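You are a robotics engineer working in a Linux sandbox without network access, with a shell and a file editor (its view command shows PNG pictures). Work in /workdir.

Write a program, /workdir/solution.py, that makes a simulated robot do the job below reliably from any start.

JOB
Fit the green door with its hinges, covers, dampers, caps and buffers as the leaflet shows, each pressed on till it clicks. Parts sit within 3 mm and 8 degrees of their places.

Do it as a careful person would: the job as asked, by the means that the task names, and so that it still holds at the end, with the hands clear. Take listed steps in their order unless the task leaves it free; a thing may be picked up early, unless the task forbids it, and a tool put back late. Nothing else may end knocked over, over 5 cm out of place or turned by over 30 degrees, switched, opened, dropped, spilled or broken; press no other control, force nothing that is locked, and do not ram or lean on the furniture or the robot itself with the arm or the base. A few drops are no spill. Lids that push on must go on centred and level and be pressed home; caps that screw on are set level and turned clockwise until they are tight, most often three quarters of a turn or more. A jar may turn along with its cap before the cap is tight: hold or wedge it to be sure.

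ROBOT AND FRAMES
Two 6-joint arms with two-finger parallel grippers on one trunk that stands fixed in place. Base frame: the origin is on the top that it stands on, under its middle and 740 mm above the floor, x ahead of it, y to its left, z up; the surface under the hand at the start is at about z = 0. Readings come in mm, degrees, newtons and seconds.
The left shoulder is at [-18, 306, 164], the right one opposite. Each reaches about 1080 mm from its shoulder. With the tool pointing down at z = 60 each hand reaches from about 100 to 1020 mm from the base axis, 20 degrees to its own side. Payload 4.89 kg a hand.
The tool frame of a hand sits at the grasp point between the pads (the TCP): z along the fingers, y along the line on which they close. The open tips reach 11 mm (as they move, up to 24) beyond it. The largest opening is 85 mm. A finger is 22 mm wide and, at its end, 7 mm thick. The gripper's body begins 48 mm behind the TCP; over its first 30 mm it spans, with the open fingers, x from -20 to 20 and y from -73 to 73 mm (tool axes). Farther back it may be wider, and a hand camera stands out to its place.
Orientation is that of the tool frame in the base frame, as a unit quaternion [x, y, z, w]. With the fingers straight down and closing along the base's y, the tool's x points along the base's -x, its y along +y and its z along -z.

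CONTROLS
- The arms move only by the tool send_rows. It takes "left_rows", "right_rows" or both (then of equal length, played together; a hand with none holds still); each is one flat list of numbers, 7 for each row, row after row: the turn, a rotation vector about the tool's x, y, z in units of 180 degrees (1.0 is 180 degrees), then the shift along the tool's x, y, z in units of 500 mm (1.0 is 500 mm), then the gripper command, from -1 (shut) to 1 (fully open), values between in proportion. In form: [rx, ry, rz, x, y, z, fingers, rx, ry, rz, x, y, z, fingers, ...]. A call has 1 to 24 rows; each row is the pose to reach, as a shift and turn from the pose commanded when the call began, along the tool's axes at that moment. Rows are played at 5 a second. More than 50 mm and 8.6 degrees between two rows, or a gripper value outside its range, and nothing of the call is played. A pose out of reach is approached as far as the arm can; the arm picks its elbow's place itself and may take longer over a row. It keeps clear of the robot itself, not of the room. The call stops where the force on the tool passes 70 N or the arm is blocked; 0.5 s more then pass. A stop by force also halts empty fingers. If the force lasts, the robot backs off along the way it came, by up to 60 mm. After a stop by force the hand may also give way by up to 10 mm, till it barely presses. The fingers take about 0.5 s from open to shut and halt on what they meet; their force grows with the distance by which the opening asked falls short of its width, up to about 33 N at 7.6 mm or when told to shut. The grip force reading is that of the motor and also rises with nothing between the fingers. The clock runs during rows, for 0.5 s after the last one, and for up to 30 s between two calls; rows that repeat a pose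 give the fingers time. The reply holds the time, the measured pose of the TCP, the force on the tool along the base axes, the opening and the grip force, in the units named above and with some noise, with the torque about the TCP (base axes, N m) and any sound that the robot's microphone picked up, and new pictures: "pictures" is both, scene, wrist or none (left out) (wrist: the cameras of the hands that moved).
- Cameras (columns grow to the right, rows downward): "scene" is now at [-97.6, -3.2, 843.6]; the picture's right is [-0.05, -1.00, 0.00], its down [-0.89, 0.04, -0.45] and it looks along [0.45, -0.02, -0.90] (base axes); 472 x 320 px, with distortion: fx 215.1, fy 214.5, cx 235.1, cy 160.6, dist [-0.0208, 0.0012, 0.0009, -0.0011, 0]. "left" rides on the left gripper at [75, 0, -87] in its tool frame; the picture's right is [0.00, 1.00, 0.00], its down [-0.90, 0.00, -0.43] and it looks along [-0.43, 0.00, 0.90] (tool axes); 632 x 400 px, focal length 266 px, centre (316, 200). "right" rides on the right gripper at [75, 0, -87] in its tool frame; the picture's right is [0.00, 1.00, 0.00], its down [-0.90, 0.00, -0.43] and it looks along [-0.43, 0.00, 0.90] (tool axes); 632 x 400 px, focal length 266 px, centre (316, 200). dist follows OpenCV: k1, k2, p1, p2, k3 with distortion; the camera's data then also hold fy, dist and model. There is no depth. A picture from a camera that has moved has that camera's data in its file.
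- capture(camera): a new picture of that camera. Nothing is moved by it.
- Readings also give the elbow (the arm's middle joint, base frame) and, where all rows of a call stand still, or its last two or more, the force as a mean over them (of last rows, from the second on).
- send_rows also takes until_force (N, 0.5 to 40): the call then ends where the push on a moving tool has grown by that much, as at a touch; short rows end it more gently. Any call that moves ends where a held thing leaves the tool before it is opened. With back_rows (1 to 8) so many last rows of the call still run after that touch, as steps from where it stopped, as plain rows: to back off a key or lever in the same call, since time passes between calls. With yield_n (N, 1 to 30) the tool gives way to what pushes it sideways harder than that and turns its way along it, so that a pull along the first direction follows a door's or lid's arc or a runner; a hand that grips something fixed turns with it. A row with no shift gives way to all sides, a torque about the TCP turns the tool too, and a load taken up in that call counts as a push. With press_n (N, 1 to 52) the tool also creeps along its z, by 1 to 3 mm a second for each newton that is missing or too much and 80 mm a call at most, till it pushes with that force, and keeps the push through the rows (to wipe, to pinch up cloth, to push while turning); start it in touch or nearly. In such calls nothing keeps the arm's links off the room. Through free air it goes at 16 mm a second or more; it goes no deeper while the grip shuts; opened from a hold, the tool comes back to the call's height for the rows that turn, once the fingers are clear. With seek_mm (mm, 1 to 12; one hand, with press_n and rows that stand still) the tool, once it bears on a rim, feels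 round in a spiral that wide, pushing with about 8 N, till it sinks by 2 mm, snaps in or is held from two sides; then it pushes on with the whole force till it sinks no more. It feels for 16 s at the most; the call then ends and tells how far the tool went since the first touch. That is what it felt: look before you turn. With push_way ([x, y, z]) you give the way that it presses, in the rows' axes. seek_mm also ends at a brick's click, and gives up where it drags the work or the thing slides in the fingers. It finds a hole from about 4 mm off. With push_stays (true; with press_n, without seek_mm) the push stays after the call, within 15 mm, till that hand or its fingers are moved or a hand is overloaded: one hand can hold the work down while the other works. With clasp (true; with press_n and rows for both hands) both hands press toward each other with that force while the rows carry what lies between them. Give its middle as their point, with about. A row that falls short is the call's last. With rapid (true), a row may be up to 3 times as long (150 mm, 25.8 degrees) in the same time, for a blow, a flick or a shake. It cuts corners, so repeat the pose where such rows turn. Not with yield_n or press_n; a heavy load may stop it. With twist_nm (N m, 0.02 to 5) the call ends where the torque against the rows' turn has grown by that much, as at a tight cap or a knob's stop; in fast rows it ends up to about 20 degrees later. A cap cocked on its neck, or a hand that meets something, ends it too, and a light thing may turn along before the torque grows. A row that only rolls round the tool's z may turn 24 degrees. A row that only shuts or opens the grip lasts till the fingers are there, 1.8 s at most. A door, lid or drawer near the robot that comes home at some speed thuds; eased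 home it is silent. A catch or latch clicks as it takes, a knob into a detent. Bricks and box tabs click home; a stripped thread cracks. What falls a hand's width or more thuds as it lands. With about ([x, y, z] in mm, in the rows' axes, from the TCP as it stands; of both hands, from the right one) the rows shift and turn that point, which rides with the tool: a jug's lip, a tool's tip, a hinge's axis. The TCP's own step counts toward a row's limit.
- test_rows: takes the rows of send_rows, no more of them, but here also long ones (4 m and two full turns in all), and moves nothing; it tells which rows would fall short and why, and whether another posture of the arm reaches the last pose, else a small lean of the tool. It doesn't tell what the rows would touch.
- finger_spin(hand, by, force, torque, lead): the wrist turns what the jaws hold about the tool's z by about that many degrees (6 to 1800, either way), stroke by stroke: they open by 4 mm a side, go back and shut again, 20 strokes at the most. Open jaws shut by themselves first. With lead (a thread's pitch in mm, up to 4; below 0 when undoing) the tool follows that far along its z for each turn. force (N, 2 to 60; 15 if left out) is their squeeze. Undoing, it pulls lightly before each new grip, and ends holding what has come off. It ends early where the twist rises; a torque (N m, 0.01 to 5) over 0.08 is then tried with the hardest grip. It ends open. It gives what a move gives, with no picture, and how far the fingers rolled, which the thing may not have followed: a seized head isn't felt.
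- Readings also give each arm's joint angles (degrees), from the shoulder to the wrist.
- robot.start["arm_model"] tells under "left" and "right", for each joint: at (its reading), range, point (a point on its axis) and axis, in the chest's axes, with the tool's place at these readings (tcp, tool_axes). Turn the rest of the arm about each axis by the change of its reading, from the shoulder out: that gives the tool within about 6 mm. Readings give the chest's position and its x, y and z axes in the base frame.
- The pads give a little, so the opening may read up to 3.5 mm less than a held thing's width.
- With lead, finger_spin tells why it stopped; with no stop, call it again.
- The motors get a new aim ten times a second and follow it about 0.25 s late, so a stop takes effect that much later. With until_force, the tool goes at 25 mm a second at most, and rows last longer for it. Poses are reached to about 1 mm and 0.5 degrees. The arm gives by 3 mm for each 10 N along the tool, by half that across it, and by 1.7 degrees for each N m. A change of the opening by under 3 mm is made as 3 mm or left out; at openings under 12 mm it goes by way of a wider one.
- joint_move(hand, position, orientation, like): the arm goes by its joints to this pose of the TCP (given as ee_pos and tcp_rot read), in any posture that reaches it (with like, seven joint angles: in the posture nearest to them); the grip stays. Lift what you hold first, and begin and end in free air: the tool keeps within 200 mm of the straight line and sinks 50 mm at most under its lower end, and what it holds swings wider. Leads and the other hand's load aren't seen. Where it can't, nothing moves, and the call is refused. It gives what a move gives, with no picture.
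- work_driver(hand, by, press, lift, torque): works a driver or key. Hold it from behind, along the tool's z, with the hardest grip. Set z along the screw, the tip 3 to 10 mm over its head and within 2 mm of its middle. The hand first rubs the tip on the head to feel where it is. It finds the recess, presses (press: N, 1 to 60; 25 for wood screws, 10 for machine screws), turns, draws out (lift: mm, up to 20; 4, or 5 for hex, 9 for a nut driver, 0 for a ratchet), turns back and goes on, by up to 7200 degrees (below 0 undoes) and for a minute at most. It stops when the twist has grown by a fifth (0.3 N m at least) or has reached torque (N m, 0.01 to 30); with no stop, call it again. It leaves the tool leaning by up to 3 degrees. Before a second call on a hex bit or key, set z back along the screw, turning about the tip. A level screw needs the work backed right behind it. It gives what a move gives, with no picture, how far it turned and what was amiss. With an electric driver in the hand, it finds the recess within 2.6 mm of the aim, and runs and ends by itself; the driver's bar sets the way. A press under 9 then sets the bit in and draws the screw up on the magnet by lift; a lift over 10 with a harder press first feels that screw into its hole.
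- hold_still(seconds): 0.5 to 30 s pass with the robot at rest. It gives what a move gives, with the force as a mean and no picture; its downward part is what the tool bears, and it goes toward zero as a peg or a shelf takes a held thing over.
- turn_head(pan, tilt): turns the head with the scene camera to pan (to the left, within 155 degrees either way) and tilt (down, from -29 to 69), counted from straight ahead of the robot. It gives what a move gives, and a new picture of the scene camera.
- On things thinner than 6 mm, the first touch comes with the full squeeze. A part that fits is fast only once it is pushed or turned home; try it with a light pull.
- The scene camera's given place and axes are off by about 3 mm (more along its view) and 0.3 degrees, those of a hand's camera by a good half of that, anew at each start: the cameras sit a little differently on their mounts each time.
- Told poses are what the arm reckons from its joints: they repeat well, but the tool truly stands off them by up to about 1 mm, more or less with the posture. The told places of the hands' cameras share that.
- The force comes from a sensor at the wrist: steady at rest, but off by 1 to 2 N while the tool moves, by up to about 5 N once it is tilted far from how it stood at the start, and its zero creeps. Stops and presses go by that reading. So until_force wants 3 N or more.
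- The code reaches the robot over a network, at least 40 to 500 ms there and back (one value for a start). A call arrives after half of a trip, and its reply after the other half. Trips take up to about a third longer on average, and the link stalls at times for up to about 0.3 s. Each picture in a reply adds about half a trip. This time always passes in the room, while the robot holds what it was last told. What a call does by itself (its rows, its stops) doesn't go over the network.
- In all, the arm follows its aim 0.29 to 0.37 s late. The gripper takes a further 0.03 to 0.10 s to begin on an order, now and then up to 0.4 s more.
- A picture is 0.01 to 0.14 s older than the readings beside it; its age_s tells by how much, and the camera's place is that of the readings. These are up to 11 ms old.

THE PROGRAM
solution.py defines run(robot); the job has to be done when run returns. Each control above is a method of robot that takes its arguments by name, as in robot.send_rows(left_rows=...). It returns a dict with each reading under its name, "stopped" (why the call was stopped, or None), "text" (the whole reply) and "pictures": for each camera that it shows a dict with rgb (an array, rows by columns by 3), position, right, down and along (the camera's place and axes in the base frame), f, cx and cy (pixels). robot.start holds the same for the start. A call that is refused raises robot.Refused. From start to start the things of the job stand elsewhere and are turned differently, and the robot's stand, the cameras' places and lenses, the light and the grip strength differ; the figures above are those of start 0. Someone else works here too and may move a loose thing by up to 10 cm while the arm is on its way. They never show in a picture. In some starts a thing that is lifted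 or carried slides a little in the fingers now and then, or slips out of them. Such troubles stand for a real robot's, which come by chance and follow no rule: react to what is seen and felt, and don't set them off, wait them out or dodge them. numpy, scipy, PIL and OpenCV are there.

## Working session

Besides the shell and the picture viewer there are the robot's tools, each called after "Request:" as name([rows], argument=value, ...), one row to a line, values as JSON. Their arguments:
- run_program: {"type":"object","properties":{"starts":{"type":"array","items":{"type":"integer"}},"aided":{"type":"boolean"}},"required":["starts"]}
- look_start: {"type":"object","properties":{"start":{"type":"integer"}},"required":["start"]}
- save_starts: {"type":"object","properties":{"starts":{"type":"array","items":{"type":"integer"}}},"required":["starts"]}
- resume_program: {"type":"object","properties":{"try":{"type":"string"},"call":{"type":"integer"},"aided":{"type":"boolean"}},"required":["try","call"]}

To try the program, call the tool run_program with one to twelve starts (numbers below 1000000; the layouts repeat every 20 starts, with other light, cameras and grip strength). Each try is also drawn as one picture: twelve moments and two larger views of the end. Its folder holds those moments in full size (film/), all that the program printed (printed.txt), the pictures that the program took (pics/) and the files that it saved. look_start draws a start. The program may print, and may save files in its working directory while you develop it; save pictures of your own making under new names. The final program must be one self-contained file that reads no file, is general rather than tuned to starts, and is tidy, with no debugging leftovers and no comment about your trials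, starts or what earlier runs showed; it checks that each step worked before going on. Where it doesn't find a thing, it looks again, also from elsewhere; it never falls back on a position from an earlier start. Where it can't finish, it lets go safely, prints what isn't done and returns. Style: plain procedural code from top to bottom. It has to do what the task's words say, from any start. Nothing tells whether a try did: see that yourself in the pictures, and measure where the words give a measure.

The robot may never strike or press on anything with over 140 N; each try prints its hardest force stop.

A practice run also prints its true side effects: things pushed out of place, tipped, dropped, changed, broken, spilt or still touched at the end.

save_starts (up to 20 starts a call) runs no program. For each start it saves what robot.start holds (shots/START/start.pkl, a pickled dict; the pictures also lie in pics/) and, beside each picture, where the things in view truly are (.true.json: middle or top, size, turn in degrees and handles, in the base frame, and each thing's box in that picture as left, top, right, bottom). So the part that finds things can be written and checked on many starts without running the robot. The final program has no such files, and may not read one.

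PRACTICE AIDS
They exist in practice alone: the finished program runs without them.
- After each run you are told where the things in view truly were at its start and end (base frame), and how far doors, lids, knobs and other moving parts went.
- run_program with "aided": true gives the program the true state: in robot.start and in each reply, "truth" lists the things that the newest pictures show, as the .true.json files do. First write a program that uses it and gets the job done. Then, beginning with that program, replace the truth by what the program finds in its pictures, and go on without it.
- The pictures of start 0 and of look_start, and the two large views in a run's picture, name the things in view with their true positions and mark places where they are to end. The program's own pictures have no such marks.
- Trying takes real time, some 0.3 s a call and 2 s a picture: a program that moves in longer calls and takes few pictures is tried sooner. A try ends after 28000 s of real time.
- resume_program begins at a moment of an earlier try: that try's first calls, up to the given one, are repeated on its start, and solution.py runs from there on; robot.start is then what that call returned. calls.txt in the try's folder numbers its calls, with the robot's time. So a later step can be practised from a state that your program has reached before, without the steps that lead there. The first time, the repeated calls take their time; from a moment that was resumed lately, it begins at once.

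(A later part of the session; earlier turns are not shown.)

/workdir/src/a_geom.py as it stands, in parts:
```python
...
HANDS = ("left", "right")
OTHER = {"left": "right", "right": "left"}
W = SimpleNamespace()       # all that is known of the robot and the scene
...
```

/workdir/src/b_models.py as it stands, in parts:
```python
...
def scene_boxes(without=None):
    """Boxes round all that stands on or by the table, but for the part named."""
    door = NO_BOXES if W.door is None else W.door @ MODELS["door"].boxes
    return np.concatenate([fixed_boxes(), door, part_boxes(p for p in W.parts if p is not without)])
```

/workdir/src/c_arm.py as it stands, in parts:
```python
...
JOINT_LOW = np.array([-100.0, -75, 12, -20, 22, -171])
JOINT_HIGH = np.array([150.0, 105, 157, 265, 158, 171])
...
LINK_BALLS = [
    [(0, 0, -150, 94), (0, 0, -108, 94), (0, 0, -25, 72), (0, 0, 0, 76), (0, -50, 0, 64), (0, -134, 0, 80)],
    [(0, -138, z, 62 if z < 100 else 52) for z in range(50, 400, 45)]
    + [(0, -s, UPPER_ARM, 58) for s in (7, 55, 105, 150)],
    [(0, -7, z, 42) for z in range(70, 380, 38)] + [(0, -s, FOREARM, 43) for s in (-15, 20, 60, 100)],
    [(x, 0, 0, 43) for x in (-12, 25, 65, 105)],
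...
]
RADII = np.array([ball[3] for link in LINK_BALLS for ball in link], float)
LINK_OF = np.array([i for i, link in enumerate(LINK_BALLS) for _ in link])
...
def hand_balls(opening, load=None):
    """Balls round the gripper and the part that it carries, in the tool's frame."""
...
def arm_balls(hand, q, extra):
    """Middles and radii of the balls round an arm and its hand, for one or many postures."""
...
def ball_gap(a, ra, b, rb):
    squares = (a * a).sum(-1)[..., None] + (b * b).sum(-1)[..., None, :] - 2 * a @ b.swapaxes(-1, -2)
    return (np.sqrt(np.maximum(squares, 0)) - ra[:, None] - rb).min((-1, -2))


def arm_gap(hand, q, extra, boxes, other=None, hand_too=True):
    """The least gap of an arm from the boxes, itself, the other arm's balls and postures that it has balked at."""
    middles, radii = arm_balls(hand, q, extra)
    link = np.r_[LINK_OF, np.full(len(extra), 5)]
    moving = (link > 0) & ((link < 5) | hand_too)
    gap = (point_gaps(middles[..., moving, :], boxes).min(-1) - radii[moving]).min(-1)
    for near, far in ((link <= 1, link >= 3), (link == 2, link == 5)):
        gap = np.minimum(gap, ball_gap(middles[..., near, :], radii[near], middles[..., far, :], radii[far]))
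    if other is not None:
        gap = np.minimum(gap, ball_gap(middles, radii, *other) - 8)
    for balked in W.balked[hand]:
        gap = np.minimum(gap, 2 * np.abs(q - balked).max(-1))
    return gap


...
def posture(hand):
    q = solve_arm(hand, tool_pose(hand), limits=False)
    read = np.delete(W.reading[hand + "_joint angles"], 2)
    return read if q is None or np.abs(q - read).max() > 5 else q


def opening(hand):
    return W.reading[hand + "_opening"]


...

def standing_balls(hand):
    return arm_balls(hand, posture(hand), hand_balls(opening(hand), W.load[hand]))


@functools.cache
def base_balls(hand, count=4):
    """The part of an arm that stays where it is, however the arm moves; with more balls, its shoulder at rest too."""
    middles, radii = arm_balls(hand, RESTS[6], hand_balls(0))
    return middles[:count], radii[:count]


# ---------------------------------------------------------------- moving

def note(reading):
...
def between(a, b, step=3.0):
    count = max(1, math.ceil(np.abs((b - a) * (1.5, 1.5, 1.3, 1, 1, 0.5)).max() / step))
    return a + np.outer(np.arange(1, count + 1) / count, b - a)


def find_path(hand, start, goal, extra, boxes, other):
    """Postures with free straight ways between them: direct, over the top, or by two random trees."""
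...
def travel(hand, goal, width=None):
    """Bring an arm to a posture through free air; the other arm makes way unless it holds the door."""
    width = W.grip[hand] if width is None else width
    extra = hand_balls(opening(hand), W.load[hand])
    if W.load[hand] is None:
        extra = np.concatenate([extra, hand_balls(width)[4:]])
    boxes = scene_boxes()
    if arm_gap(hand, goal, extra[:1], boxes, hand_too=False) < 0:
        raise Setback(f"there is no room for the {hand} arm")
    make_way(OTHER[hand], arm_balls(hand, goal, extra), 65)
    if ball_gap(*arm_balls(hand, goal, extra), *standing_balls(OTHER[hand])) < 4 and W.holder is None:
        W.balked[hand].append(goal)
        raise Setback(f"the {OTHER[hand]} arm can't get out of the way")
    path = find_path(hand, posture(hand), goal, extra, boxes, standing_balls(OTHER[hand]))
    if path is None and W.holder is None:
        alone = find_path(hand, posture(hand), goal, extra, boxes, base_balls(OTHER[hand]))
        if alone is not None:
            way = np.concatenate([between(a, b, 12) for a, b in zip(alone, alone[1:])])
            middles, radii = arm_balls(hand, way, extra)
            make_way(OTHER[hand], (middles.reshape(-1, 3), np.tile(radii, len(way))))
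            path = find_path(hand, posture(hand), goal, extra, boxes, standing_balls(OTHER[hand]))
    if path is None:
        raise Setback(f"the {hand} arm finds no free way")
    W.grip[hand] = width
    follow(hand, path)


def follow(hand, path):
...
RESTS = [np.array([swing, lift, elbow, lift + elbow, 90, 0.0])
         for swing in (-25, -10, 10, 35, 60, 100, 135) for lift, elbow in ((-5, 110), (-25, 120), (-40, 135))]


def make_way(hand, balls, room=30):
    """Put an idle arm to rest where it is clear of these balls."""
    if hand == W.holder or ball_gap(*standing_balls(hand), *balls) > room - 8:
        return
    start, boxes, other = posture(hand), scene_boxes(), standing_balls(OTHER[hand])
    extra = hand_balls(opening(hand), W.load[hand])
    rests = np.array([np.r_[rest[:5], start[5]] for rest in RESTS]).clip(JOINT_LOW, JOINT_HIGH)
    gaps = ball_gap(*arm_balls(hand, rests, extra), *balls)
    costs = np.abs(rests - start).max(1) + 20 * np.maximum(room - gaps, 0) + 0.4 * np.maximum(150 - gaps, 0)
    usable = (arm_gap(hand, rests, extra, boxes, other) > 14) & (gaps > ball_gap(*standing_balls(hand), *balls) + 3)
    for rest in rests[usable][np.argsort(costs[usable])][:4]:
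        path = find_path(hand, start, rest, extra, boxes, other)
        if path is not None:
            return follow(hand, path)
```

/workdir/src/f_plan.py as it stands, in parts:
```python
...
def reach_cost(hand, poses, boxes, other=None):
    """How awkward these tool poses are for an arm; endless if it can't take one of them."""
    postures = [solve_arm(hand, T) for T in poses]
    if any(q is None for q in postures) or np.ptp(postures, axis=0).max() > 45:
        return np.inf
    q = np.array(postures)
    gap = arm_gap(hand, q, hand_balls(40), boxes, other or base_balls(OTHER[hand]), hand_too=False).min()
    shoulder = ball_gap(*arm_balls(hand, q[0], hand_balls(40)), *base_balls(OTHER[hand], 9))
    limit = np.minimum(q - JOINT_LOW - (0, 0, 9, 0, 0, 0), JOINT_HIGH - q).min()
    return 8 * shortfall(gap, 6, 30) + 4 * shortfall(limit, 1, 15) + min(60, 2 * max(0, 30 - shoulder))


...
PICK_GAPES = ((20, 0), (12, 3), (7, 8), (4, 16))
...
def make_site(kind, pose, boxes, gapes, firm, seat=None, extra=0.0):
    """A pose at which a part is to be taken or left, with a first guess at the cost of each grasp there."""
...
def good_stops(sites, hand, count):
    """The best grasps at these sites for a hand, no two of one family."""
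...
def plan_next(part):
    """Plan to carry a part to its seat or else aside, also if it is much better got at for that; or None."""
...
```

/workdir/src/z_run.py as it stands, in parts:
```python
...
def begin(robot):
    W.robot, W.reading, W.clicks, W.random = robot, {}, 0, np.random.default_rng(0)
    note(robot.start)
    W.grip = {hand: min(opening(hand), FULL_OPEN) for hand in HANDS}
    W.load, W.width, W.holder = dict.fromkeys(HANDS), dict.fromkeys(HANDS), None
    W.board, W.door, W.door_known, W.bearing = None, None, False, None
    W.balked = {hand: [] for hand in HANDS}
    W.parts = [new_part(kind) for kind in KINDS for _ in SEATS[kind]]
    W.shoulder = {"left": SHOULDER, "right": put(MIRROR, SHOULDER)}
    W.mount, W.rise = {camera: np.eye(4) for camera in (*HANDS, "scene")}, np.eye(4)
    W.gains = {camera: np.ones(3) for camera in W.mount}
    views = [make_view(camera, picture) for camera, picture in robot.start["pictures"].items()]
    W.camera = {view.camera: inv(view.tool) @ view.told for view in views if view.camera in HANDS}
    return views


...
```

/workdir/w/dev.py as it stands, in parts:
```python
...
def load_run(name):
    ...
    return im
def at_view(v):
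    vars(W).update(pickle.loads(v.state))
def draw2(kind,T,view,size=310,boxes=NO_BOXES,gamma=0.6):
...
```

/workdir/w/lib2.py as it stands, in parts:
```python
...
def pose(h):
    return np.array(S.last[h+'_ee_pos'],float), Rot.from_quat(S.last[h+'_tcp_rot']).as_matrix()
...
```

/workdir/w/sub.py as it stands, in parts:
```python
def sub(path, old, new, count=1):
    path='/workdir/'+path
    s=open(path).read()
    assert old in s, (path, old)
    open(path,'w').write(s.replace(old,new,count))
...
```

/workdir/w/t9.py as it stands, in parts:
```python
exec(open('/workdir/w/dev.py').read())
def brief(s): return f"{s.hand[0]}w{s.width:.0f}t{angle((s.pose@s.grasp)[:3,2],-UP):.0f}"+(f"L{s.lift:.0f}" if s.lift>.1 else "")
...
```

```bash
cd /workdir && cat > /tmp/e.py <<'E'
exec(open('/workdir/w/sub.py').read())
between('src/c_arm.py','    for near, far in ((link <= 1','    for balked in','''    for near, far in ((link <= 1, link >= 3), (link == 2, link == 5)):
        gap = np.minimum(gap, W.daring + ball_gap(middles[..., near, :], radii[near], middles[..., far, :], radii[far]))
    if other is not None:
        gap = np.minimum(gap, W.daring + ball_gap(middles, radii, *other))
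''')
between('src/c_arm.py','def standing_balls(hand):','# ---------------------------------------------------------------- moving','''def standing_balls(hand):
    middles, radii = arm_balls(hand, posture(hand), hand_balls(opening(hand), W.load[hand]))
    return middles, radii + 8 * (np.arange(len(radii)) >= len(LINK_BALLS[0]))


@functools.cache
def base_balls(hand, count=FIXED_BALLS):
    """The part of an arm that stays where it is, however the arm moves; with more balls, its shoulder at rest too."""
    middles, radii = arm_balls(hand, RESTS[8], hand_balls(0))
    return middles[:count], radii[:count]


''')
sub('src/c_arm.py','RADII = np.array(','FIXED_BALLS = 4\nRADII = np.array(')
sub('src/c_arm.py','''         for swing in (-25, -10, 10, 35, 60, 100, 135) for lift, elbow in ((-5, 110), (-25, 120), (-40, 135))]''',
'''         for swing in (-25, -10, 10, 35, 60, 100, 135) for lift, elbow in ((-5, 110), (-25, 120), (-40, 135), (-15, 60))]''')
between('src/c_arm.py','def make_way(hand',None,'''def make_way(hand, balls, room=30):
    """Put an idle arm to rest where it is clear of these balls."""
    start, extra = posture(hand), hand_balls(opening(hand), W.load[hand])

    def clearance(q):
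        middles, radii = arm_balls(hand, q, extra)
        return ball_gap(middles[..., FIXED_BALLS:, :], radii[FIXED_BALLS:], *balls)

    if hand == W.holder or clearance(start) > room - 8:
        return
    boxes, other = scene_boxes(), standing_balls(OTHER[hand])
    rests = np.array([np.r_[rest[:5], start[5]] for rest in RESTS]).clip(JOINT_LOW, JOINT_HIGH)
    gaps = clearance(rests)
    costs = np.abs(rests - start).max(1) + 20 * np.maximum(room - gaps, 0) + 0.4 * np.maximum(150 - gaps, 0)
    usable = (arm_gap(hand, rests, extra, boxes, other) > 14) & (gaps > clearance(start) + 3)
    for rest in rests[usable][np.argsort(costs[usable])][:5]:
        path = find_path(hand, start, rest, extra, boxes, other)
        if path is not None:
            return follow(hand, path)
''')
sub('src/c_arm.py','*standing_balls(OTHER[hand])) < 4 and W.holder is None','*standing_balls(OTHER[hand])) < -W.daring and W.holder is None')
sub('src/f_plan.py','base_balls(OTHER[hand], 9))','base_balls(OTHER[hand], 8))')
sub('src/f_plan.py','min(60, 2 * max(0, 30 - shoulder))','min(30, max(0, 30 - shoulder))')
sub('src/z_run.py','W.balked = {hand: [] for hand in HANDS}\n    W.parts','W.balked, W.daring = {hand: [] for hand in HANDS}, 0\n    W.parts')
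sub('w/dev.py','def at_view(v):\n    vars(W).update(pickle.loads(v.state))','def at_view(v):\n    vars(W).update(pickle.loads(v.state)); W.daring=getattr(W,"daring",0)')
E
python3 /tmp/e.py; cat > w/n1.py <<'E'
exec(open('/workdir/w/t9.py').read().split("if __name__")[0])
views,log=load_run('019_start8')
at_view(views[92]); W.balked={h:[] for h in HANDS}
p=[p for p in W.parts if p.kind=='cap' and p.seat is None][0]
for W.daring in 0,6,12:
    site=make_site('cap',p.pose,scene_boxes(p),PICK_GAPES,False); t=time.time()
    for h in HANDS:
        st=sorted(good_stops([site],h,4),key=lambda s:s[0]); print(W.daring,h,[(round(c),brief(s),round(s.effort)) for c,s in st],round(time.time()-t))
views,log=load_run('019_start10')
at_view(views[89]); W.balked={h:[] for h in HANDS}; W.daring=0
p=[p for p in W.parts if p.kind=='buffer' and p.pose[1,3]>200][0]
site=make_site('buffer',p.pose,scene_boxes(p),PICK_GAPES,False)
for h in HANDS:
    st=sorted(good_stops([site],h,8),key=lambda s:s[0]); print(h,[(round(c),brief(s),round(s.effort)) for c,s in st[:4]])
pl=plan_next(p); print(round(pl.cost),brief(pl.pick),pl.pick.effort,pl.place.seat is not None)
E
python3 w/n1.py
```

```text
0 left [] 0
0 right [] 0
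6 left [] 0
6 right [] 0
12 left [(39, 'lw30t47', 21), (41, 'lw30t47', 20), (50, 'lw22t59', 34)] 0
12 right [(61, 'rw30t17', 51), (66, 'rw30t17', 50), (76, 'rw30t32', 60), (76, 'rw30t32', 60)] 0
left [(13, 'lw14t44', 10), (13, 'lw14t44', 10), (15, 'lw14t29', 13), (15, 'lw14t29', 13)]
right [(43, 'rw14t2', 42), (43, 'rw14t2', 43), (44, 'rw8t2', 43), (44, 'rw14t2', 43)]
91 rw8t2 42.555336490009594 True
```

```bash
cd /workdir && wc -l src/*.py && cat src/z_run.py
```

```text
   147 src/a_geom.py
   186 src/b_models.py
   335 src/c_arm.py
   246 src/d_see.py
   208 src/d_tparts.py
   335 src/e_look.py
   459 src/f_plan.py
   254 src/g_act.py
   187 src/z_run.py
  2357 total
# ---------------------------------------------------------------- the job

def begin(robot):
    W.robot, W.reading, W.clicks, W.random = robot, {}, 0, np.random.default_rng(0)
    note(robot.start)
    W.grip = {hand: min(opening(hand), FULL_OPEN) for hand in HANDS}
    W.load, W.width, W.holder = dict.fromkeys(HANDS), dict.fromkeys(HANDS), None
    W.board, W.door, W.door_known, W.bearing = None, None, False, None
    W.balked, W.daring = {hand: [] for hand in HANDS}, 0
    W.parts = [new_part(kind) for kind in KINDS for _ in SEATS[kind]]
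    W.shoulder = {"left": SHOULDER, "right": put(MIRROR, SHOULDER)}
    W.mount, W.rise = {camera: np.eye(4) for camera in (*HANDS, "scene")}, np.eye(4)
    W.gains = {camera: np.ones(3) for camera in W.mount}
    views = [make_view(camera, picture) for camera, picture in robot.start["pictures"].items()]
    W.camera = {view.camera: inv(view.tool) @ view.told for view in views if view.camera in HANDS}
    return views


def take_stock(views):
    """Find the board, the door and the parts."""
    for pan, tilt in (0, 62), (25, 55), (-25, 55), (None, None):
        W.board, W.door = rough_board(views), rough_door(views)
        if W.board is not None or pan is None:
            break
        views = views + [make_view("scene", note(W.robot.turn_head(pan=pan, tilt=tilt))["pictures"]["scene"])]
    if W.board is None:
        raise Setback("the board can't be found")
    views = survey(SURVEY)
    find_board(views)
    if not find_door(views):
        search_door()
    balance_colours(views)
    W.door_known = calibrate(views) > 0.4
    find_parts(views)


def hand_with(part):
    return next((hand for hand in HANDS if W.load[hand] is part), None)


def take(part, plan, views):
    if plan.pick.hand != views[-1].camera:
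        seen = part.pose
        with contextlib.suppress(NoView):
            views = inspect(part, [plan.pick.hand])
        if differs(part.kind, part.pose, seen) > 5:
            raise Setback(f"the {part.kind} is no longer as it was seen")
        part.pose = min((part.pose @ twin for twin in twins(part.kind)), key=lambda pose: apart(pose, seen)[1])
    pick_up(part, plan.pick, views)
    if plan.meeting is not None:
        hand_over(part, plan.pick, plan.place, plan.meeting)


def shove_aside(part):
    bore = bore_round(part.pose)
    if part.kind == "buffer" and bore is not None:
        return roll_buffer(part, bore)
    levels = put(part.pose, MODELS[part.kind].points)[:, Z]
    plan = plan_shove(part_boxes([part]), scene_boxes(part), shove_moves(part)[:15],
                      np.arange(levels.min() + 4, levels.max() - 3, 8)[:2], 24 * (part.kind in ("hinge", "cover")))
    if plan is None:
        raise Setback(f"the fingers can't get at a {part.kind}")
    part.pose = shift(*shove(plan)) @ part.pose


def move_aside(part, plan, views):
    """Bring a part to where there is room round it; with no plan to carry it, push it."""
    if plan is None:
        return shove_aside(part)
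    take(part, plan, views)
    lay_down(part, plan.place)


def put_down(part, on_door=True):
    """Lay down a part that is in a hand."""
    hand = hand_with(part)
    stop = (plan_leave(hand, rest_goals(part, part.lying, on_door))
            or plan_leave(hand, rest_goals(part, DOWN @ part.in_hand, on_door)))
    if stop is None:
        raise Setback(f"there is no place to lay the {part.kind}")
    lay_down(part, stop)


def confirm(part, seat, clicked):
    """See whether a part that was pressed on sits at its place."""
    hand = min(HANDS, key=lambda hand: norm(tool_pose(hand)[:3, 3] - middle_of(part)) + 200 * (hand == W.holder))
    leave_door()
    part.pose, part.clicked = W.door @ seat, clicked or part.clicked
    view = take_view(hand)
    pose, score = fit(MODELS[part.kind], part.pose, [view], FINE, blinds(part), (part.pose, 5))
    if not clicked or score < 0.3 or differs(part.kind, pose, part.pose) > 2.5:
        track_door(inspect(part))
        if differs(part.kind, part.pose, W.door @ seat) > (4 if part.clicked else 2):
            W.door_known = False
            raise Setback(f"the {part.kind} does not sit at its place")
        part.presses += 1
        if not part.clicked and part.presses < 3:
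            raise Setback(f"the {part.kind} has not clicked")
    part.seat, part.pose = seat, W.door @ seat
    W.balked = {hand: [] for hand in HANDS}


def work_on(part):
    """Take the next steps with a part, from whatever state it is in."""
    if not W.door_known:
        search_door()
    hand = hand_with(part)
    if hand is not None:
        check_hand(hand, take_view(hand))
        stop = plan_leave(hand, seat_goals(part.kind)) if part.setbacks % 3 else None
        if stop is None:
            return put_down(part)
    else:
        if part.pose is None:
            search_part(part)
        views = inspect(part)
        seat = next((seat for _, seat, _ in seat_goals(part.kind) if lies_on(part.kind, part.pose, seat)), None)
        if seat is not None and part.setbacks % 4 != 3:
            return confirm(part, seat, press_home(part, seat))
        plan = plan_next(part)
        if plan is None or plan.place.seat is None:
            part.setbacks += 1
            return move_aside(part, plan, views)
        take(part, plan, views)
        stop = plan.place
    confirm(part, stop.seat, put_on(part, stop) or press_home(part, stop.seat))


def clear_work_room():
    """Push the door back if it lies too near the leaflet. Take those parts away that door or hinges would run into."""
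    gap = box_gap(work_boxes(), W.board @ SURROUNDINGS[1:3])
    move = W.board[:3, Y] * (gap - 22) * (gap < -5)
    room = shift(*move) @ np.concatenate([work_boxes(), W.door @ MODELS["door"].boxes if move.any() else NO_BOXES])
    for part in W.parts:
        if part.kind != "hinge" and part.pose is not None and box_gap(part_boxes([part]), room) < 12:
            views = inspect(part)
            move_aside(part, plan_carry(part, rest_goals(part, part.pose, False)), views)
    if move.any():
        others = np.concatenate([fixed_boxes(), part_boxes(W.parts)])
        plan = plan_shove(W.door @ MODELS["door"].boxes, others, [(0, move)], [W.door[Z, 3] - 9], 80)
        if plan is None:
            raise Setback("the door can't be pushed off the leaflet")
        W.door_known = False
        set_door(shift(*shove(plan)) @ W.door)
        search_door()


def attempt(step, *arguments):
    """Try a step; after a setback, say so and take the holding hand off the door."""
    try:
        step(*arguments)
        return True
    except (Setback, W.robot.Refused) as trouble:
        print(f"Setback: {trouble}.")
        with contextlib.suppress(Setback, W.robot.Refused):
            leave_door()
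        return False


def fit_parts():
    for kind in KINDS:
        while todo := [part for part in W.parts if part.kind == kind and part.seat is None]:
            part = next((p for p in W.load.values() if p is not None), min(todo, key=lambda p: p.setbacks // 4))
            if part.setbacks > 16:
                return
            if part.kind != kind:
                part.setbacks += not attempt(put_down, part, False)
            elif not attempt(work_on, part):
                part.setbacks += 1


def withdraw(hand):
    """Lay down what the hand still holds and raise it clear of the work."""
    if W.load[hand] is not None:
        put_down(W.load[hand])
    make_way(hand, (put(W.door, [(x, 0, 0) for x in (-120, 0, 120)]), np.full(3, 150.0)))


def run(robot):
    views = begin(robot)
    if attempt(take_stock, views) or attempt(take_stock, views):
        attempt(clear_work_room)
        fit_parts()
        for hand in HANDS:
            attempt(withdraw, hand)
    missing = [part.kind for part in W.parts if part.seat is None]
    print("Not fitted: " + ", ".join(missing) + "." if missing else "All parts are fitted.")
```

```bash
cd /workdir && cat src/f_plan.py
```

```text
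# ---------------------------------------------------------------- planning

PINCH = 100         # the cost of a mere pinch with the fingers' corners, which is no good for fitting a part
# The ways to take each kind: the axis along which the fingers close, the slab between the two faces,
# the area of a firm hold, the best place for its middle, and a cost.
GRIPS = {
    "hinge": [(Y, box(19, 83, -8, 8, 8.5, 21.5), 250, (31, 0, 15), 0)]
    + [(Y, shift(0, 0, 15) @ turn(X, a) @ box(19, 83, -10, 10, -4.5, 4.5), 180, (31, 0, 15), PINCH)
       for a in (-66, -48, 48, 66)],
    "cover": [(Y, box(-11, 11, -34.5, 34.5, -4, 3.5), 110, (0, 0, 1), 0),
              (X, box(-11.5, 11.5, -34, 34, -2, 3.5), 90, (0, 0, 1), 2)],
    "damper": [(Y, box(-13, 13, -11.5, 11.5, -10, 10), 290, (0, 0, 3), 0),
               (X, box(-25, 14, -3, 3, 1.5, 7.5), 36, (-5.5, 0, 4.5), 12),
               (Z, box(-13, 13, -11, 11, -10.5, 10.5), 330, (0, 0, 0), 14)],
    "cap": [(Y, box(-14.5, 14.5, -11.2, 11.2, -6, 5.5), 180, (0, 0, 1), 0),
            (X, box(-15, 15, -11, 11, 0, 5.5), 110, (0, 0, 3), 8),
            (Z, box(-14.5, 14.5, -11, 11, -6, 6), 330, (0, 0, 0), 14)],
    "buffer": [(Y, box(-0.5, 0.5, -7, 7, 0.5, 7.5), 5.2, (0, 0, 4.5), 0),
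               (Y, box(-0.5, 0.5, -3.8, 3.8, -7.5, -1), 3.2, (0, 0, -5.5), 0),
               (Z, box(-3, 3, -3, 3, -9, 9), 30, (0, 0, 0), 6),
               (Y, box(-4, -3, -6.8, 6.8, 2, 6), 1.5, (-3.5, 0, 4), PINCH)],
}
# Where a fingertip presses each kind home, and with about what force it clicks.
PRESS_SPOTS = {"hinge": (-9, 0, 2), "cover": (-1, 0, 4), "damper": (0, 0, 10.5), "cap": (0, 0, 6), "buffer": (0, 0, 9)}
CLICK_FORCE = {"hinge": 22, "cover": 18, "damper": 16, "cap": 8, "buffer": 14}
# At which shifts along its seat each kind is pressed while it is still in the grip, till it clicks.
PRESS_SHIFTS = {"hinge": (), "cover": (0, -2.6, 2.6), "damper": (0, 2.6, -2.6), "cap": (0, 2.6, -2.6), "buffer": (0,)}
DOOR_WEIGHT, HOLD_FORCES = 7.0, (16, 26, 38, 50)
HOVER, BACK_OFF, HANDOVER_COST = 26.0, 45.0, 35.0


@functools.cache
def grasps(kind):
    """All grasps of a kind: tool poses in the part's frame, with widths, costs, families and fingertip corners."""
    found, margin = [], 1.2 if kind == "buffer" else 0.5
    for number, (axis, slab, enough, aim, extra) in enumerate(GRIPS[kind]):
        half = norm(slab[:3, :3], axis=0)
        axes = slab[:3, :3] / half
        across, width = axes[:, axis], 2 * half[axis]
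        counts = [1 if k == axis else max(1, round(3 * half[k])) for k in range(3)]
        face = put(slab, list(itertools.product(*((2 * np.arange(n) + 1) / n - 1 for n in counts)))) - aim
        cell = 8 * half.prod() / width / len(face)
        tips = [(x, y * (width / 2 + 3), tip_reach(width)) for x in (-10.7, 10.7) for y in (-1, 1)]
        for degrees, offset in itertools.product(range(0, 360, 15), np.arange(-48, 55, 1.0 if kind == "buffer" else 3.0)):
            way = axes @ turn(axis, degrees)[:3, (axis + 1) % 3]
            side = np.cross(across, way)
            beside = face[np.abs(face @ side - offset) < 10.9 - margin]
            ahead = beside @ way
            for short in np.r_[-4:6:1.0, 6:17:2.0] if len(beside) else ():
                depth = ahead.max() - short
                held = (ahead < depth - margin) & (ahead > depth - 30)
                share = held.sum() * cell / enough
                for flip in (1, -1) if share > 0.45 else ():
                    T = shift(*(aim + offset * side + (depth - tip_reach(width)) * way))
                    T[:3, :3] = np.c_[flip * side, flip * across, way]
                    cost = (extra + 25 * max(0, 1 - share) + 0.25 * norm(beside[held].mean(0)) + 0.1 * abs(offset)
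                            + 2 * max(0, 3.5 - depth + ahead[held].mean()) + 0.05 * abs(short)
                            + 7 * (kind == "hinge" and T[X, X] > 0))
                    found.append((T, width, cost, hash((number, degrees, flip, round(offset / 6))), put(T, tips)))
    return SimpleNamespace(**dict(zip(("pose", "width", "cost", "family", "tips"), map(np.array, zip(*found)))))


@functools.cache
def own_cost(kind, k):
    """How near the fingers come, in a grasp, to those pieces of the part that they are not to touch."""
    g = grasps(kind)
    return 10 * shortfall(box_gap(g.pose[k] @ gripper_boxes(g.width[k] + 4 + (g.cost[k] >= PINCH)), MODELS[kind].boxes, 3), 0.9, 1.9)


def shortfall(gap, least, wanted):
    """A cost from 0, at the wanted gap, to 1 at the least one, and endless below that."""
    return np.inf if gap < least else (max(0.0, wanted - gap) / (wanted - least)) ** 2


def boxes_near(boxes, point, distance):
    return boxes[point_gaps(point, boxes) < distance]


def swept_fingers(width, gape):
    """Boxes round the fingers as they come along the tool's z and shut from the gape to the width."""
    wide = gripper_boxes(gape)[:10]
    return np.concatenate([wide, gripper_boxes((width + gape) / 2)[:10:5], shift(0, 0, -15) @ wide, shift(0, 0, -35) @ wide])


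def room_cost(tool, width, gapes, boxes):
    """How tight it is for the gripper to come to a pose and to open or shut there; and the gape to use."""
    shut = tool @ gripper_boxes(width)
    tight = 12 * shortfall(min(box_gap(shut[:10], boxes, 3), box_gap(shut[10:], boxes, 9) - 6), 0.6, 2.0)
    best = np.inf, None
    for wider, cost in gapes if tight < np.inf else ():
        gape = min(width + wider, FULL_OPEN)
        gap = box_gap(tool @ swept_fingers(width, gape), boxes, 3)
        best = min(best, (cost + 12 * shortfall(gap, 0.4, 2.0), gape), key=lambda b: b[0])
        if best[0] < cost + 2:
            break
    return tight + best[0], best[1]


def reach_cost(hand, poses, boxes, other=None):
    """How awkward these tool poses are for an arm; endless if it can't take one of them."""
    postures = [solve_arm(hand, T) for T in poses]
    if any(q is None for q in postures) or np.ptp(postures, axis=0).max() > 45:
        return np.inf
    q = np.array(postures)
    gap = arm_gap(hand, q, hand_balls(40), boxes, other or base_balls(OTHER[hand]), hand_too=False).min()
    shoulder = ball_gap(*arm_balls(hand, q[0], hand_balls(40)), *base_balls(OTHER[hand], 8))
    limit = np.minimum(q - JOINT_LOW - (0, 0, 9, 0, 0, 0), JOINT_HIGH - q).min()
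    return 8 * shortfall(gap, 6, 30) + 4 * shortfall(limit, 1, 15) + min(30, max(0, 30 - shoulder))


def way_out(load, tool, boxes):
    """A free way for the hand with a part, as a shift: up, or more or less back along the tool."""
    load = np.concatenate([load, tool @ gripper_boxes(0)[10:]])
    higher = boxes[corners(boxes)[:, :, Z].max(1) > corners(load)[:, :, Z].min() + 14]
    start = min(box_gap(load, higher), 1) - 1.5
    for way in (UP, unit(UP - tool[:3, Z]), -tool[:3, Z], unit(2 * UP - 3 * tool[:3, Z] * (1, 1, 0))):
        if all(box_gap(shift(*way * far) @ load, higher, 3) > start for far in (6, 14, 24, 36, BACK_OFF)):
            return way * BACK_OFF
    return None


PICK_GAPES = ((20, 0), (12, 3), (7, 8), (4, 16))
RELEASE_GAPES = ((12, 0), (7, 2), (4, 6))


def lean_cost(tilt):
    return np.where(tilt < 64, tilt / 8 + (tilt / 22) ** 2, np.inf)


def arm_cost(hand, tool, boxes, kind, seat):
    """The cost of a hand's coming to a tool pose, and at a seat that of the other's holding the door."""
    way = [tool, shift(0, 0, BACK_OFF) @ tool, tool @ shift(0, 0, -BACK_OFF)]
    across = abs(tool[Y, 3] - W.board[Y, 3]) / 25 * (near_hand(tool[:3, 3]) != hand)
    cost = reach_cost(hand, way, boxes) + across
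    return cost if seat is None or cost == np.inf else cost + plan_hold(hand, way, kind, seat)[0]


def make_stop(kind, pose, seat, grasp, width, gapes, near):
    """What it takes to get the fingers to a part at a pose, and away again."""
    tool = pose @ grasp
    tight, gape = room_cost(tool, width, gapes, near)
    way = way_out(pose @ MODELS[kind].boxes, tool, near) if tight < np.inf else None
    return SimpleNamespace(cost=np.inf if way is None else tight, gape=gape, way=way, grasp=grasp, width=width,
                           pose=pose, seat=seat, lift=0 if seat is None else (inv(W.door @ seat) @ pose)[Z, 3])


def make_site(kind, pose, boxes, gapes, firm, seat=None, extra=0.0):
    """A pose at which a part is to be taken or left, with a first guess at the cost of each grasp there."""
    g = grasps(kind)
    tilt = np.degrees(np.arccos(np.clip(-g.pose[:, :3, Z] @ pose[Z, :3], -1, 1)))
    guess = extra + lean_cost(tilt) + np.where((g.cost >= PINCH) & firm, np.inf, 0)
    gaps = point_gaps(put(pose, g.tips[guess < np.inf]), boxes_near(boxes, pose[:3, 3], 90)).min((1, 2), initial=9)
    guess[guess < np.inf] += np.where(gaps < 0.6, np.inf, 12 * (np.maximum(0, 2 - gaps) / 1.4) ** 2)
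    return SimpleNamespace(kind=kind, pose=pose, seat=seat, gapes=gapes, guess=guess, boxes=boxes,
                           near=boxes_near(boxes, pose[:3, 3], 230), arms={}, room={})


def site_cost(site, hand, k, limit):
    """The cost of a grasp at a site for a hand, or anything above the limit once that is passed."""
    g = grasps(site.kind)
    tool = site.pose @ g.pose[k]
    key = hand, *np.round(tool[:3, :3].ravel() * 8), *np.round(tool[:3, 3] / 20)
    if key not in site.arms:
        site.arms[key] = arm_cost(hand, tool, site.boxes, site.kind, site.seat)
    cost = site.guess[k] + site.arms[key]
    if cost >= limit or own_cost(site.kind, k) == np.inf:
        return np.inf
    if k not in site.room:
        site.room[k] = make_stop(site.kind, site.pose, site.seat, g.pose[k], g.width[k], site.gapes, site.near)
    return cost + site.room[k].cost + own_cost(site.kind, k) / 2


def stop_at(site, hand, k):
    return SimpleNamespace(hand=hand, effort=site_cost(site, hand, k, np.inf), **vars(site.room[k]))


def in_order(table):
    """The finite entries of a table, least first, as (value, row, column)."""
    rows, columns = np.nonzero(np.isfinite(table))
    order = np.argsort(table[rows, columns])
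    return zip(table[rows, columns][order], rows[order], columns[order])


def plan_direct(pick, places):
    best, tries = SimpleNamespace(cost=np.inf), 0
    own = grasps(pick.kind).cost
    for guess, j, k in in_order(np.array([own + pick.guess + place.guess for place in places])):
        tries += best.cost < np.inf
        if guess >= best.cost or tries > 600:
            break
        for hand in HANDS:
            cost = own[k] + site_cost(pick, hand, k, best.cost - own[k] - places[j].guess[k])
            if cost < best.cost:
                cost += site_cost(places[j], hand, k, best.cost - cost)
            if cost < best.cost:
                best = SimpleNamespace(cost=cost, pick=stop_at(pick, hand, k), place=stop_at(places[j], hand, k), meeting=None)
    return best


def good_stops(sites, hand, count):
    """The best grasps at these sites for a hand, no two of one family."""
    g, found = grasps(sites[0].kind), {}
    for _, j, k in in_order(np.array([g.cost + site.guess for site in sites])):
        if len(found) >= count:
            break
        old = found.get(g.family[k], (np.inf,))[0]
        cost = g.cost[k] + site_cost(sites[j], hand, k, old - g.cost[k])
        if cost < old:
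            found[g.family[k]] = cost, stop_at(sites[j], hand, k)
    return list(found.values())


def plan_meeting(giver, taker, boxes):
    """Where in the air a part is best passed from one grasp to the other: (cost, its pose)."""
    best = np.inf, None
    turns = Rotation.random(500, random_state=1).as_matrix()
    tilts = sum(np.degrees(np.arccos(-turns[:, Z] @ stop.grasp[:3, Z])) ** 2 for stop in (giver, taker)) / 1000
    for R, tilt in sorted(zip(turns, tilts), key=lambda t: t[1])[:200]:
        for place in (0, -60, 130), (0, 20, 150), (0, -40, 210):
            pose = shift(*put(W.board, place))
            pose[:3, :3], cost, balls = R, tilt + place[Z] / 60, None
            for stop in giver, taker:
                way = [pose @ stop.grasp @ shift(0, 0, -back) for back in (0, BACK_OFF)]
                cost += reach_cost(stop.hand, way, boxes, balls) if cost < best[0] else np.inf
                if cost < best[0] and balls is None:
                    balls = arm_balls(stop.hand, solve_arm(stop.hand, way[0]), hand_balls(0)[:0])
                if cost < best[0] and box_gap(way[0] @ gripper_boxes(50), boxes) < 20:
                    cost = np.inf
            if cost < best[0]:
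                best = cost, pose
    return best


def plan_handover(pick, places, limit):
    """Take the part with one hand and pass it to the other, which gets a better hold of it."""
    pairs, best = [], SimpleNamespace(cost=limit)
    for hand in HANDS:
        givers = good_stops([pick], hand, 60)
        for (a, giver), (b, taker) in itertools.product(givers, good_stops(places, OTHER[hand], 24) if givers else ()):
            pairs.append((HANDOVER_COST + a + b, giver, taker))
    meetings = 0
    for cost, giver, taker in sorted(pairs, key=lambda pair: pair[0]):
        if cost >= best.cost or meetings > (8 if best.cost < limit else 40):
            break
        for one, two, wider in (giver, taker, 10), (taker, giver, 14):
            moving = np.concatenate([swept_fingers(one.width, min(one.width + wider, FULL_OPEN)), gripper_boxes(one.width)])
            if cost < best.cost:
                cost += 8 * shortfall(box_gap(one.grasp @ moving, two.grasp @ gripper_boxes(two.width), 4), 1.4, 3.5)
        if cost < best.cost:
            meetings += 1
            more, pose = plan_meeting(giver, taker, pick.boxes)
            if cost + more < best.cost:
                best = SimpleNamespace(cost=cost + more, pick=giver, place=taker, meeting=pose)
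    return best


def plan_carry(part, goals):
    """The best way to bring a part to one of the goals, each (pose, seat or None, cost); or None."""
    boxes, firm = scene_boxes(part), any(seat is not None for _, seat, _ in goals)
    pick = make_site(part.kind, part.pose, boxes, PICK_GAPES, firm)
    pick.guess += W.random.uniform(0, 3 * part.setbacks, len(pick.guess))
    places = [make_site(part.kind, pose, boxes, RELEASE_GAPES, firm, seat, cost) for pose, seat, cost in goals]
    best = plan_direct(pick, places)
    if best.cost > (HANDOVER_COST + 15 if firm else 3 * PINCH):
        best = min(best, plan_handover(pick, places, best.cost), key=lambda plan: plan.cost)
    return best if best.cost < np.inf else None


def plan_leave(hand, goals):
    """At which of the goals a hand can best leave its part, held as it is, if need be from a little higher; or None."""
    part, boxes, best = W.load[hand], scene_boxes(), (np.inf, None)
    for goal, seat, extra in goals:
        for lift in (0, 3, 6, 12) if seat is None else (0, 1.5, 3):
            pose = shift(0, 0, lift) @ goal
            tool = pose @ inv(part.in_hand)
            cost = extra + 5 * lift + lean_cost(angle(tool[:3, Z], -UP))
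            if cost < best[0]:
                stop = make_stop(part.kind, pose, seat, inv(part.in_hand), W.width[hand], RELEASE_GAPES,
                                 boxes_near(boxes, pose[:3, 3], 230))
                cost += stop.cost
            if cost < best[0] and stop.lift < 6.6:
                cost += arm_cost(hand, tool, boxes, part.kind, seat)
                best = min(best, (cost, SimpleNamespace(hand=hand, **vars(stop))), key=lambda b: b[0])
    return best[1]


def seat_goals(kind):
    """The free seats for a kind. A buffer may be let go with its stem part way in."""
    lifts = ((0, 0), (3, 3), (5, 7)) if kind == "buffer" else ((0, 0),)
    return [(W.door @ seat @ twin @ shift(0, 0, lift), seat @ twin, cost) for seat in free_seats(kind)
            for twin in twins(kind)[::3 if kind == "buffer" else 1] for lift, cost in lifts]


def work_boxes():
    """The room that the work on the hinges needs beside the door."""
    return W.door @ np.array(CUPS) @ box(0, 90, -15, 15, -40, 40)


def rest_goals(part, lying, on_door):
    """Places with room all round to lay a part down: best upright, else on its side or as it was lying."""
    model, start = MODELS[part.kind], lying[:3, 3]
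    things = np.concatenate([W.board @ SURROUNDINGS[1:], W.board @ BOARD_BOXES[1:], work_boxes(),
                             part_boxes(p for p in W.parts if p is not part)])
    grounds = [(W.board @ shift(0, 0, BOARD_TOP), 385 - model.radius, 135 - model.radius,
                np.concatenate([things, W.door @ MODELS["door"].boxes])),
               (W.board @ shift(0, -215, 0), 300, 20, np.concatenate([things, W.door @ MODELS["door"].boxes, HEAD_POST]))]
    if on_door:
        grounds.append((W.door @ shift(0, -15, 0), 100, 20, things[point_gaps(W.door[:3, 3], things) > 26]))
    attitudes = [(turn(Y, 90 * (part.kind == "buffer")), 0), (shift(*-start) @ lying, 40)]
    if part.kind in ("damper", "cap") and lying[Z, Z] < -0.5:
        attitudes += [(turn(X, 90), 20), (turn(X, -90), 20)]
    spots = []
    for ground, half_x, half_y, boxes in grounds:
        points = ground_grid(ground, half_x, half_y, 20).reshape(-1, 3)
        room = point_gaps(points + 5 * UP, boxes).min(1) - model.radius
        reach = norm(np.abs(points[:, :2]) - SHOULDER[:2], axis=1)
        costs = (np.maximum(0, 55 - room) / 3 + np.maximum(0, 330 - reach) / 20 + norm(points - start, axis=1) / 50
                 + np.maximum(0, 230 - points[:, X]) / 10 + W.random.uniform(0, 2, len(points)))
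        for _ in range(2):
            k = costs.argmin()
            if room[k] > 8:
                spots.append((costs[k], points[k], ground))
            costs[norm(points - points[k], axis=1) < 120] = np.inf
    goals = []
    for cost, point, ground in sorted(spots, key=lambda spot: spot[0])[:3]:
        for (attitude, more), yaw in itertools.product(attitudes, np.arange(0, 360, 45) + W.random.uniform(0, 45)):
            pose = turn(Z, yaw) @ attitude @ shift(*-model.middle)
            pose = shift(*point - ground[:3, 3]) @ ground @ shift(0, 0, 0.5 - put(pose, model.points)[:, Z].min()) @ pose
            goals.append((pose, None, cost + more))
    return goals


def plan_next(part):
    """Plan to carry a part to its seat or else aside, also if it is much better got at for that; or None."""
    plan = plan_carry(part, seat_goals(part.kind))
    if plan is not None and (plan.pick.effort < 50 or part.setbacks > 8):
        return plan
    aside = plan_carry(part, rest_goals(part, part.pose, True))
    return aside if plan is None or (aside is not None and aside.pick.effort < plan.pick.effort - 35) else plan


def steadiness(kind, seat, holds, force):
    """How far inside its bearing the load on the door stays, when it is held at points and a part is pressed on."""
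    if W.bearing is None or differs("door", W.bearing[0], W.door) > 2:
        points = door_bearing()
        W.bearing = W.door, ConvexHull(np.concatenate([points + c for c in circle(1, 4)])).equations
    spot = put(seat, PRESS_SPOTS[kind])[:2]
    loads = [(force * holds + push * spot) / (DOOR_WEIGHT + force + push) for push in (0, 1.2 * CLICK_FORCE[kind] + 3)]
    return -(np.array(loads) @ W.bearing[1][:, :2].T + W.bearing[1][:, 2]).max((0, 2))


def fingertip_pose(point, yaw, lean=0.0, toward=0.0):
    """The tool with its shut fingertips on a point; its top leans that much toward a heading."""
    tilt = turn(Z, toward) @ turn(Y, lean) @ turn(Z, -toward)
    return shift(*point) @ tilt @ turn(Z, yaw) @ DOWN @ shift(0, 0, -tip_reach(0))


def plan_hold(worker, work_poses, kind, seat):
    """How the other hand is to hold the door while a part is pressed on: (cost, tool pose or None, force)."""
    if steadiness(kind, seat, np.zeros((1, 2)), 0)[0] > 14:
        return 0, None, 0
    hand, boxes, extra = OTHER[worker], scene_boxes(), hand_balls(0)
    middles, radii = arm_balls(worker, np.array([solve_arm(worker, T) for T in work_poses]), hand_balls(60))
    work = middles.reshape(-1, 3), np.tile(radii, len(work_poses))
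    holds = ground_grid(np.eye(4), 160, 80, 20).reshape(-1, 3)
    margins = np.array([steadiness(kind, seat, holds[:, :2], force) for force in HOLD_FORCES])
    strains = np.where(margins < 3, np.inf, np.maximum(0, 28 - margins) / 3 + np.array(HOLD_FORCES)[:, None] / 12)
    points = put(W.door, holds)
    room = norm(points[:, None] - middles[0, -20:], axis=2).min(1)
    costs = strains.min(0) + np.maximum(0, 230 - room) / 25 + norm(points - W.shoulder[hand], axis=1) / 300
    holes = W.door @ np.concatenate([CUPS @ box(-18, 18, -18, 18, 0, 1), BUFFER_HOLES @ box(-1, 1, -1, 1, 0, 1)])
    costs[(room < 70) | (point_gaps(points, np.concatenate([part_boxes(W.parts), holes])).min(1) < 26)] = np.inf
    best = np.inf, None, 0
    for _ in range(10):
        k = costs.argmin()
        if costs[k] + 0.5 >= best[0]:
            break
        away = np.degrees(np.arctan2(*(points[k] - middles[0, -20])[1::-1]))
        for lean, yaw in [(0, a) for a in range(0, 360, 45)] + list(itertools.product((15, 30), (90, 270))):
            cost = costs[k] + lean / 8
            pose = fingertip_pose(points[k], away + yaw, lean, away)
            q = solve_arm(hand, pose) if cost + 0.5 < best[0] else None
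            if q is not None:
                cost += 6 * shortfall(ball_gap(*arm_balls(hand, q, extra), *work), 16, 50) + abs(q[5]) / 400
            if q is not None and cost < best[0]:
                cost += reach_cost(hand, [pose, shift(0, 0, 30) @ pose], boxes, base_balls(worker))
                if cost < best[0] and box_gap(shift(0, 0, 15) @ pose @ gripper_boxes(0), boxes) > 8:
                    best = cost, pose, HOLD_FORCES[strains[:, k].argmin()]
        costs[norm(points - points[k], axis=1) < 30] = np.inf
    return best


def plan_press(part, seat):
    """How a hand is to press on a part with its shut fingertips: (hand, tool pose at the touch), or None."""
    boxes, best = scene_boxes(part), (np.inf, None)
    near = boxes_near(scene_boxes(), part.pose[:3, 3], 230)
    spot = put(part.pose, PRESS_SPOTS[part.kind])
    for hand, lean, yaw in itertools.product(HANDS, (0, 12, -12, 24, -24), range(0, 360, 15)):
        pose = W.door @ fingertip_pose(put(inv(W.door), spot), yaw, lean, yaw + 90)
        q = solve_arm(hand, pose)
        if q is not None and hand != W.holder:
            cost = abs(lean) / 2 + np.abs(q - posture(hand)).max() / 30 + norm(tool_pose(hand)[:3, 3] - spot) / 80
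            if cost < best[0]:
                cost += 8 * shortfall(box_gap(shift(0, 0, 4 + abs(lean) / 8) @ pose @ gripper_boxes(0), near), 0.3, 3)
            if cost < best[0]:
                way = [pose, shift(0, 0, 25) @ pose]
                cost += reach_cost(hand, way, boxes, standing_balls(OTHER[hand]) if W.holder else None)
            if cost < best[0] and W.holder is None:
                cost += plan_hold(hand, way, part.kind, seat)[0]
            if cost < best[0]:
                best = cost, (hand, pose)
    return best[1]


def shove_moves(part):
    """The shifts by which a part can slide along the ground, each with the cost of the place that it comes to."""
    model, moves = MODELS[part.kind], []
    points, middle = put(part.pose, model.at) + UP, middle_of(part)
    boxes = boxes_near(scene_boxes(part), middle, 320)
    higher = boxes[corners(boxes)[:, :, Z].max(1) > points[:, Z].min() + 2]
    least = min(0, point_gaps(points, higher).min(initial=0)) - 1
    for way in np.c_[circle(1, 24), np.zeros(24)] @ W.board[:3, :3].T:
        for far in range(10, 190, 10):
            room = point_gaps(points + way * far, higher).min(initial=99)
            if room < least or (middle + way * far)[X] < 130:
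                break
            if far % 30 == 0:
                end = middle + way * far
                cost = (far / 30 + max(0, 280 - norm(np.abs(end[:2]) - SHOULDER[:2])) / 4 + max(0, 25 - room) / 2
                        + norm(end - W.board[:3, 3]) / 12 + W.random.uniform(0, 4))
                moves.append((cost, way * far))
    return sorted(moves, key=lambda move: move[0])


def plan_shove(thing, boxes, moves, heights, spread):
    """How a hand can push a thing, given by its boxes, by one of the moves; or None.

    Its fingertips are at one of these heights, and spread that far or else shut.
    """
    middle, best = np.average(thing[:, :3, 3], 0, np.abs(np.linalg.det(thing))), (np.inf, None)
    leans = [(0, 0)] + list(itertools.product((20, 35, 50), range(0, 360, 45)))
    shapes = {(spread, 0), (spread, 180), (0, 0), (0, 90), (0, 180), (0, 270)}
    for (extra, move), (lean, toward), (width, roll), height in itertools.product(moves, leans, shapes, heights):
        way, fingers = unit(move), gripper_boxes(width)
        yaw = math.degrees(math.atan2(way[Y], way[X]))
        pose = fingertip_pose(middle, yaw + roll, lean, yaw + toward)
        cost = extra + lean_cost(lean) + width * abs(pose[Z, Y]) + (spread - width) / 3 + (height - heights[0]) / 2
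        if cost >= best[0] or all(solve_arm(hand, pose) is None for hand in HANDS):
            continue
        pose = shift(0, 0, height - corners(pose @ fingers)[..., Z].min()) @ pose
        while box_gap(pose @ fingers, thing) < 3:
            pose = shift(*-2 * way) @ pose
        path = [shift(*share * (move + 4 * way)) @ pose for share in np.linspace(0, 1, 7)]
        cost += 8 * shortfall(min(box_gap(T @ fingers, boxes, 4) for T in path), 1.5, 4)
        for hand in HANDS if cost < best[0] else ():
            total = cost + sum(reach_cost(hand, [T, shift(0, 0, BACK_OFF) @ T], boxes) for T in path[::3]) / 3
            if total < best[0]:
                best = total, SimpleNamespace(hand=hand, start=pose, end=path[-1], width=width)
    return best[1]
```

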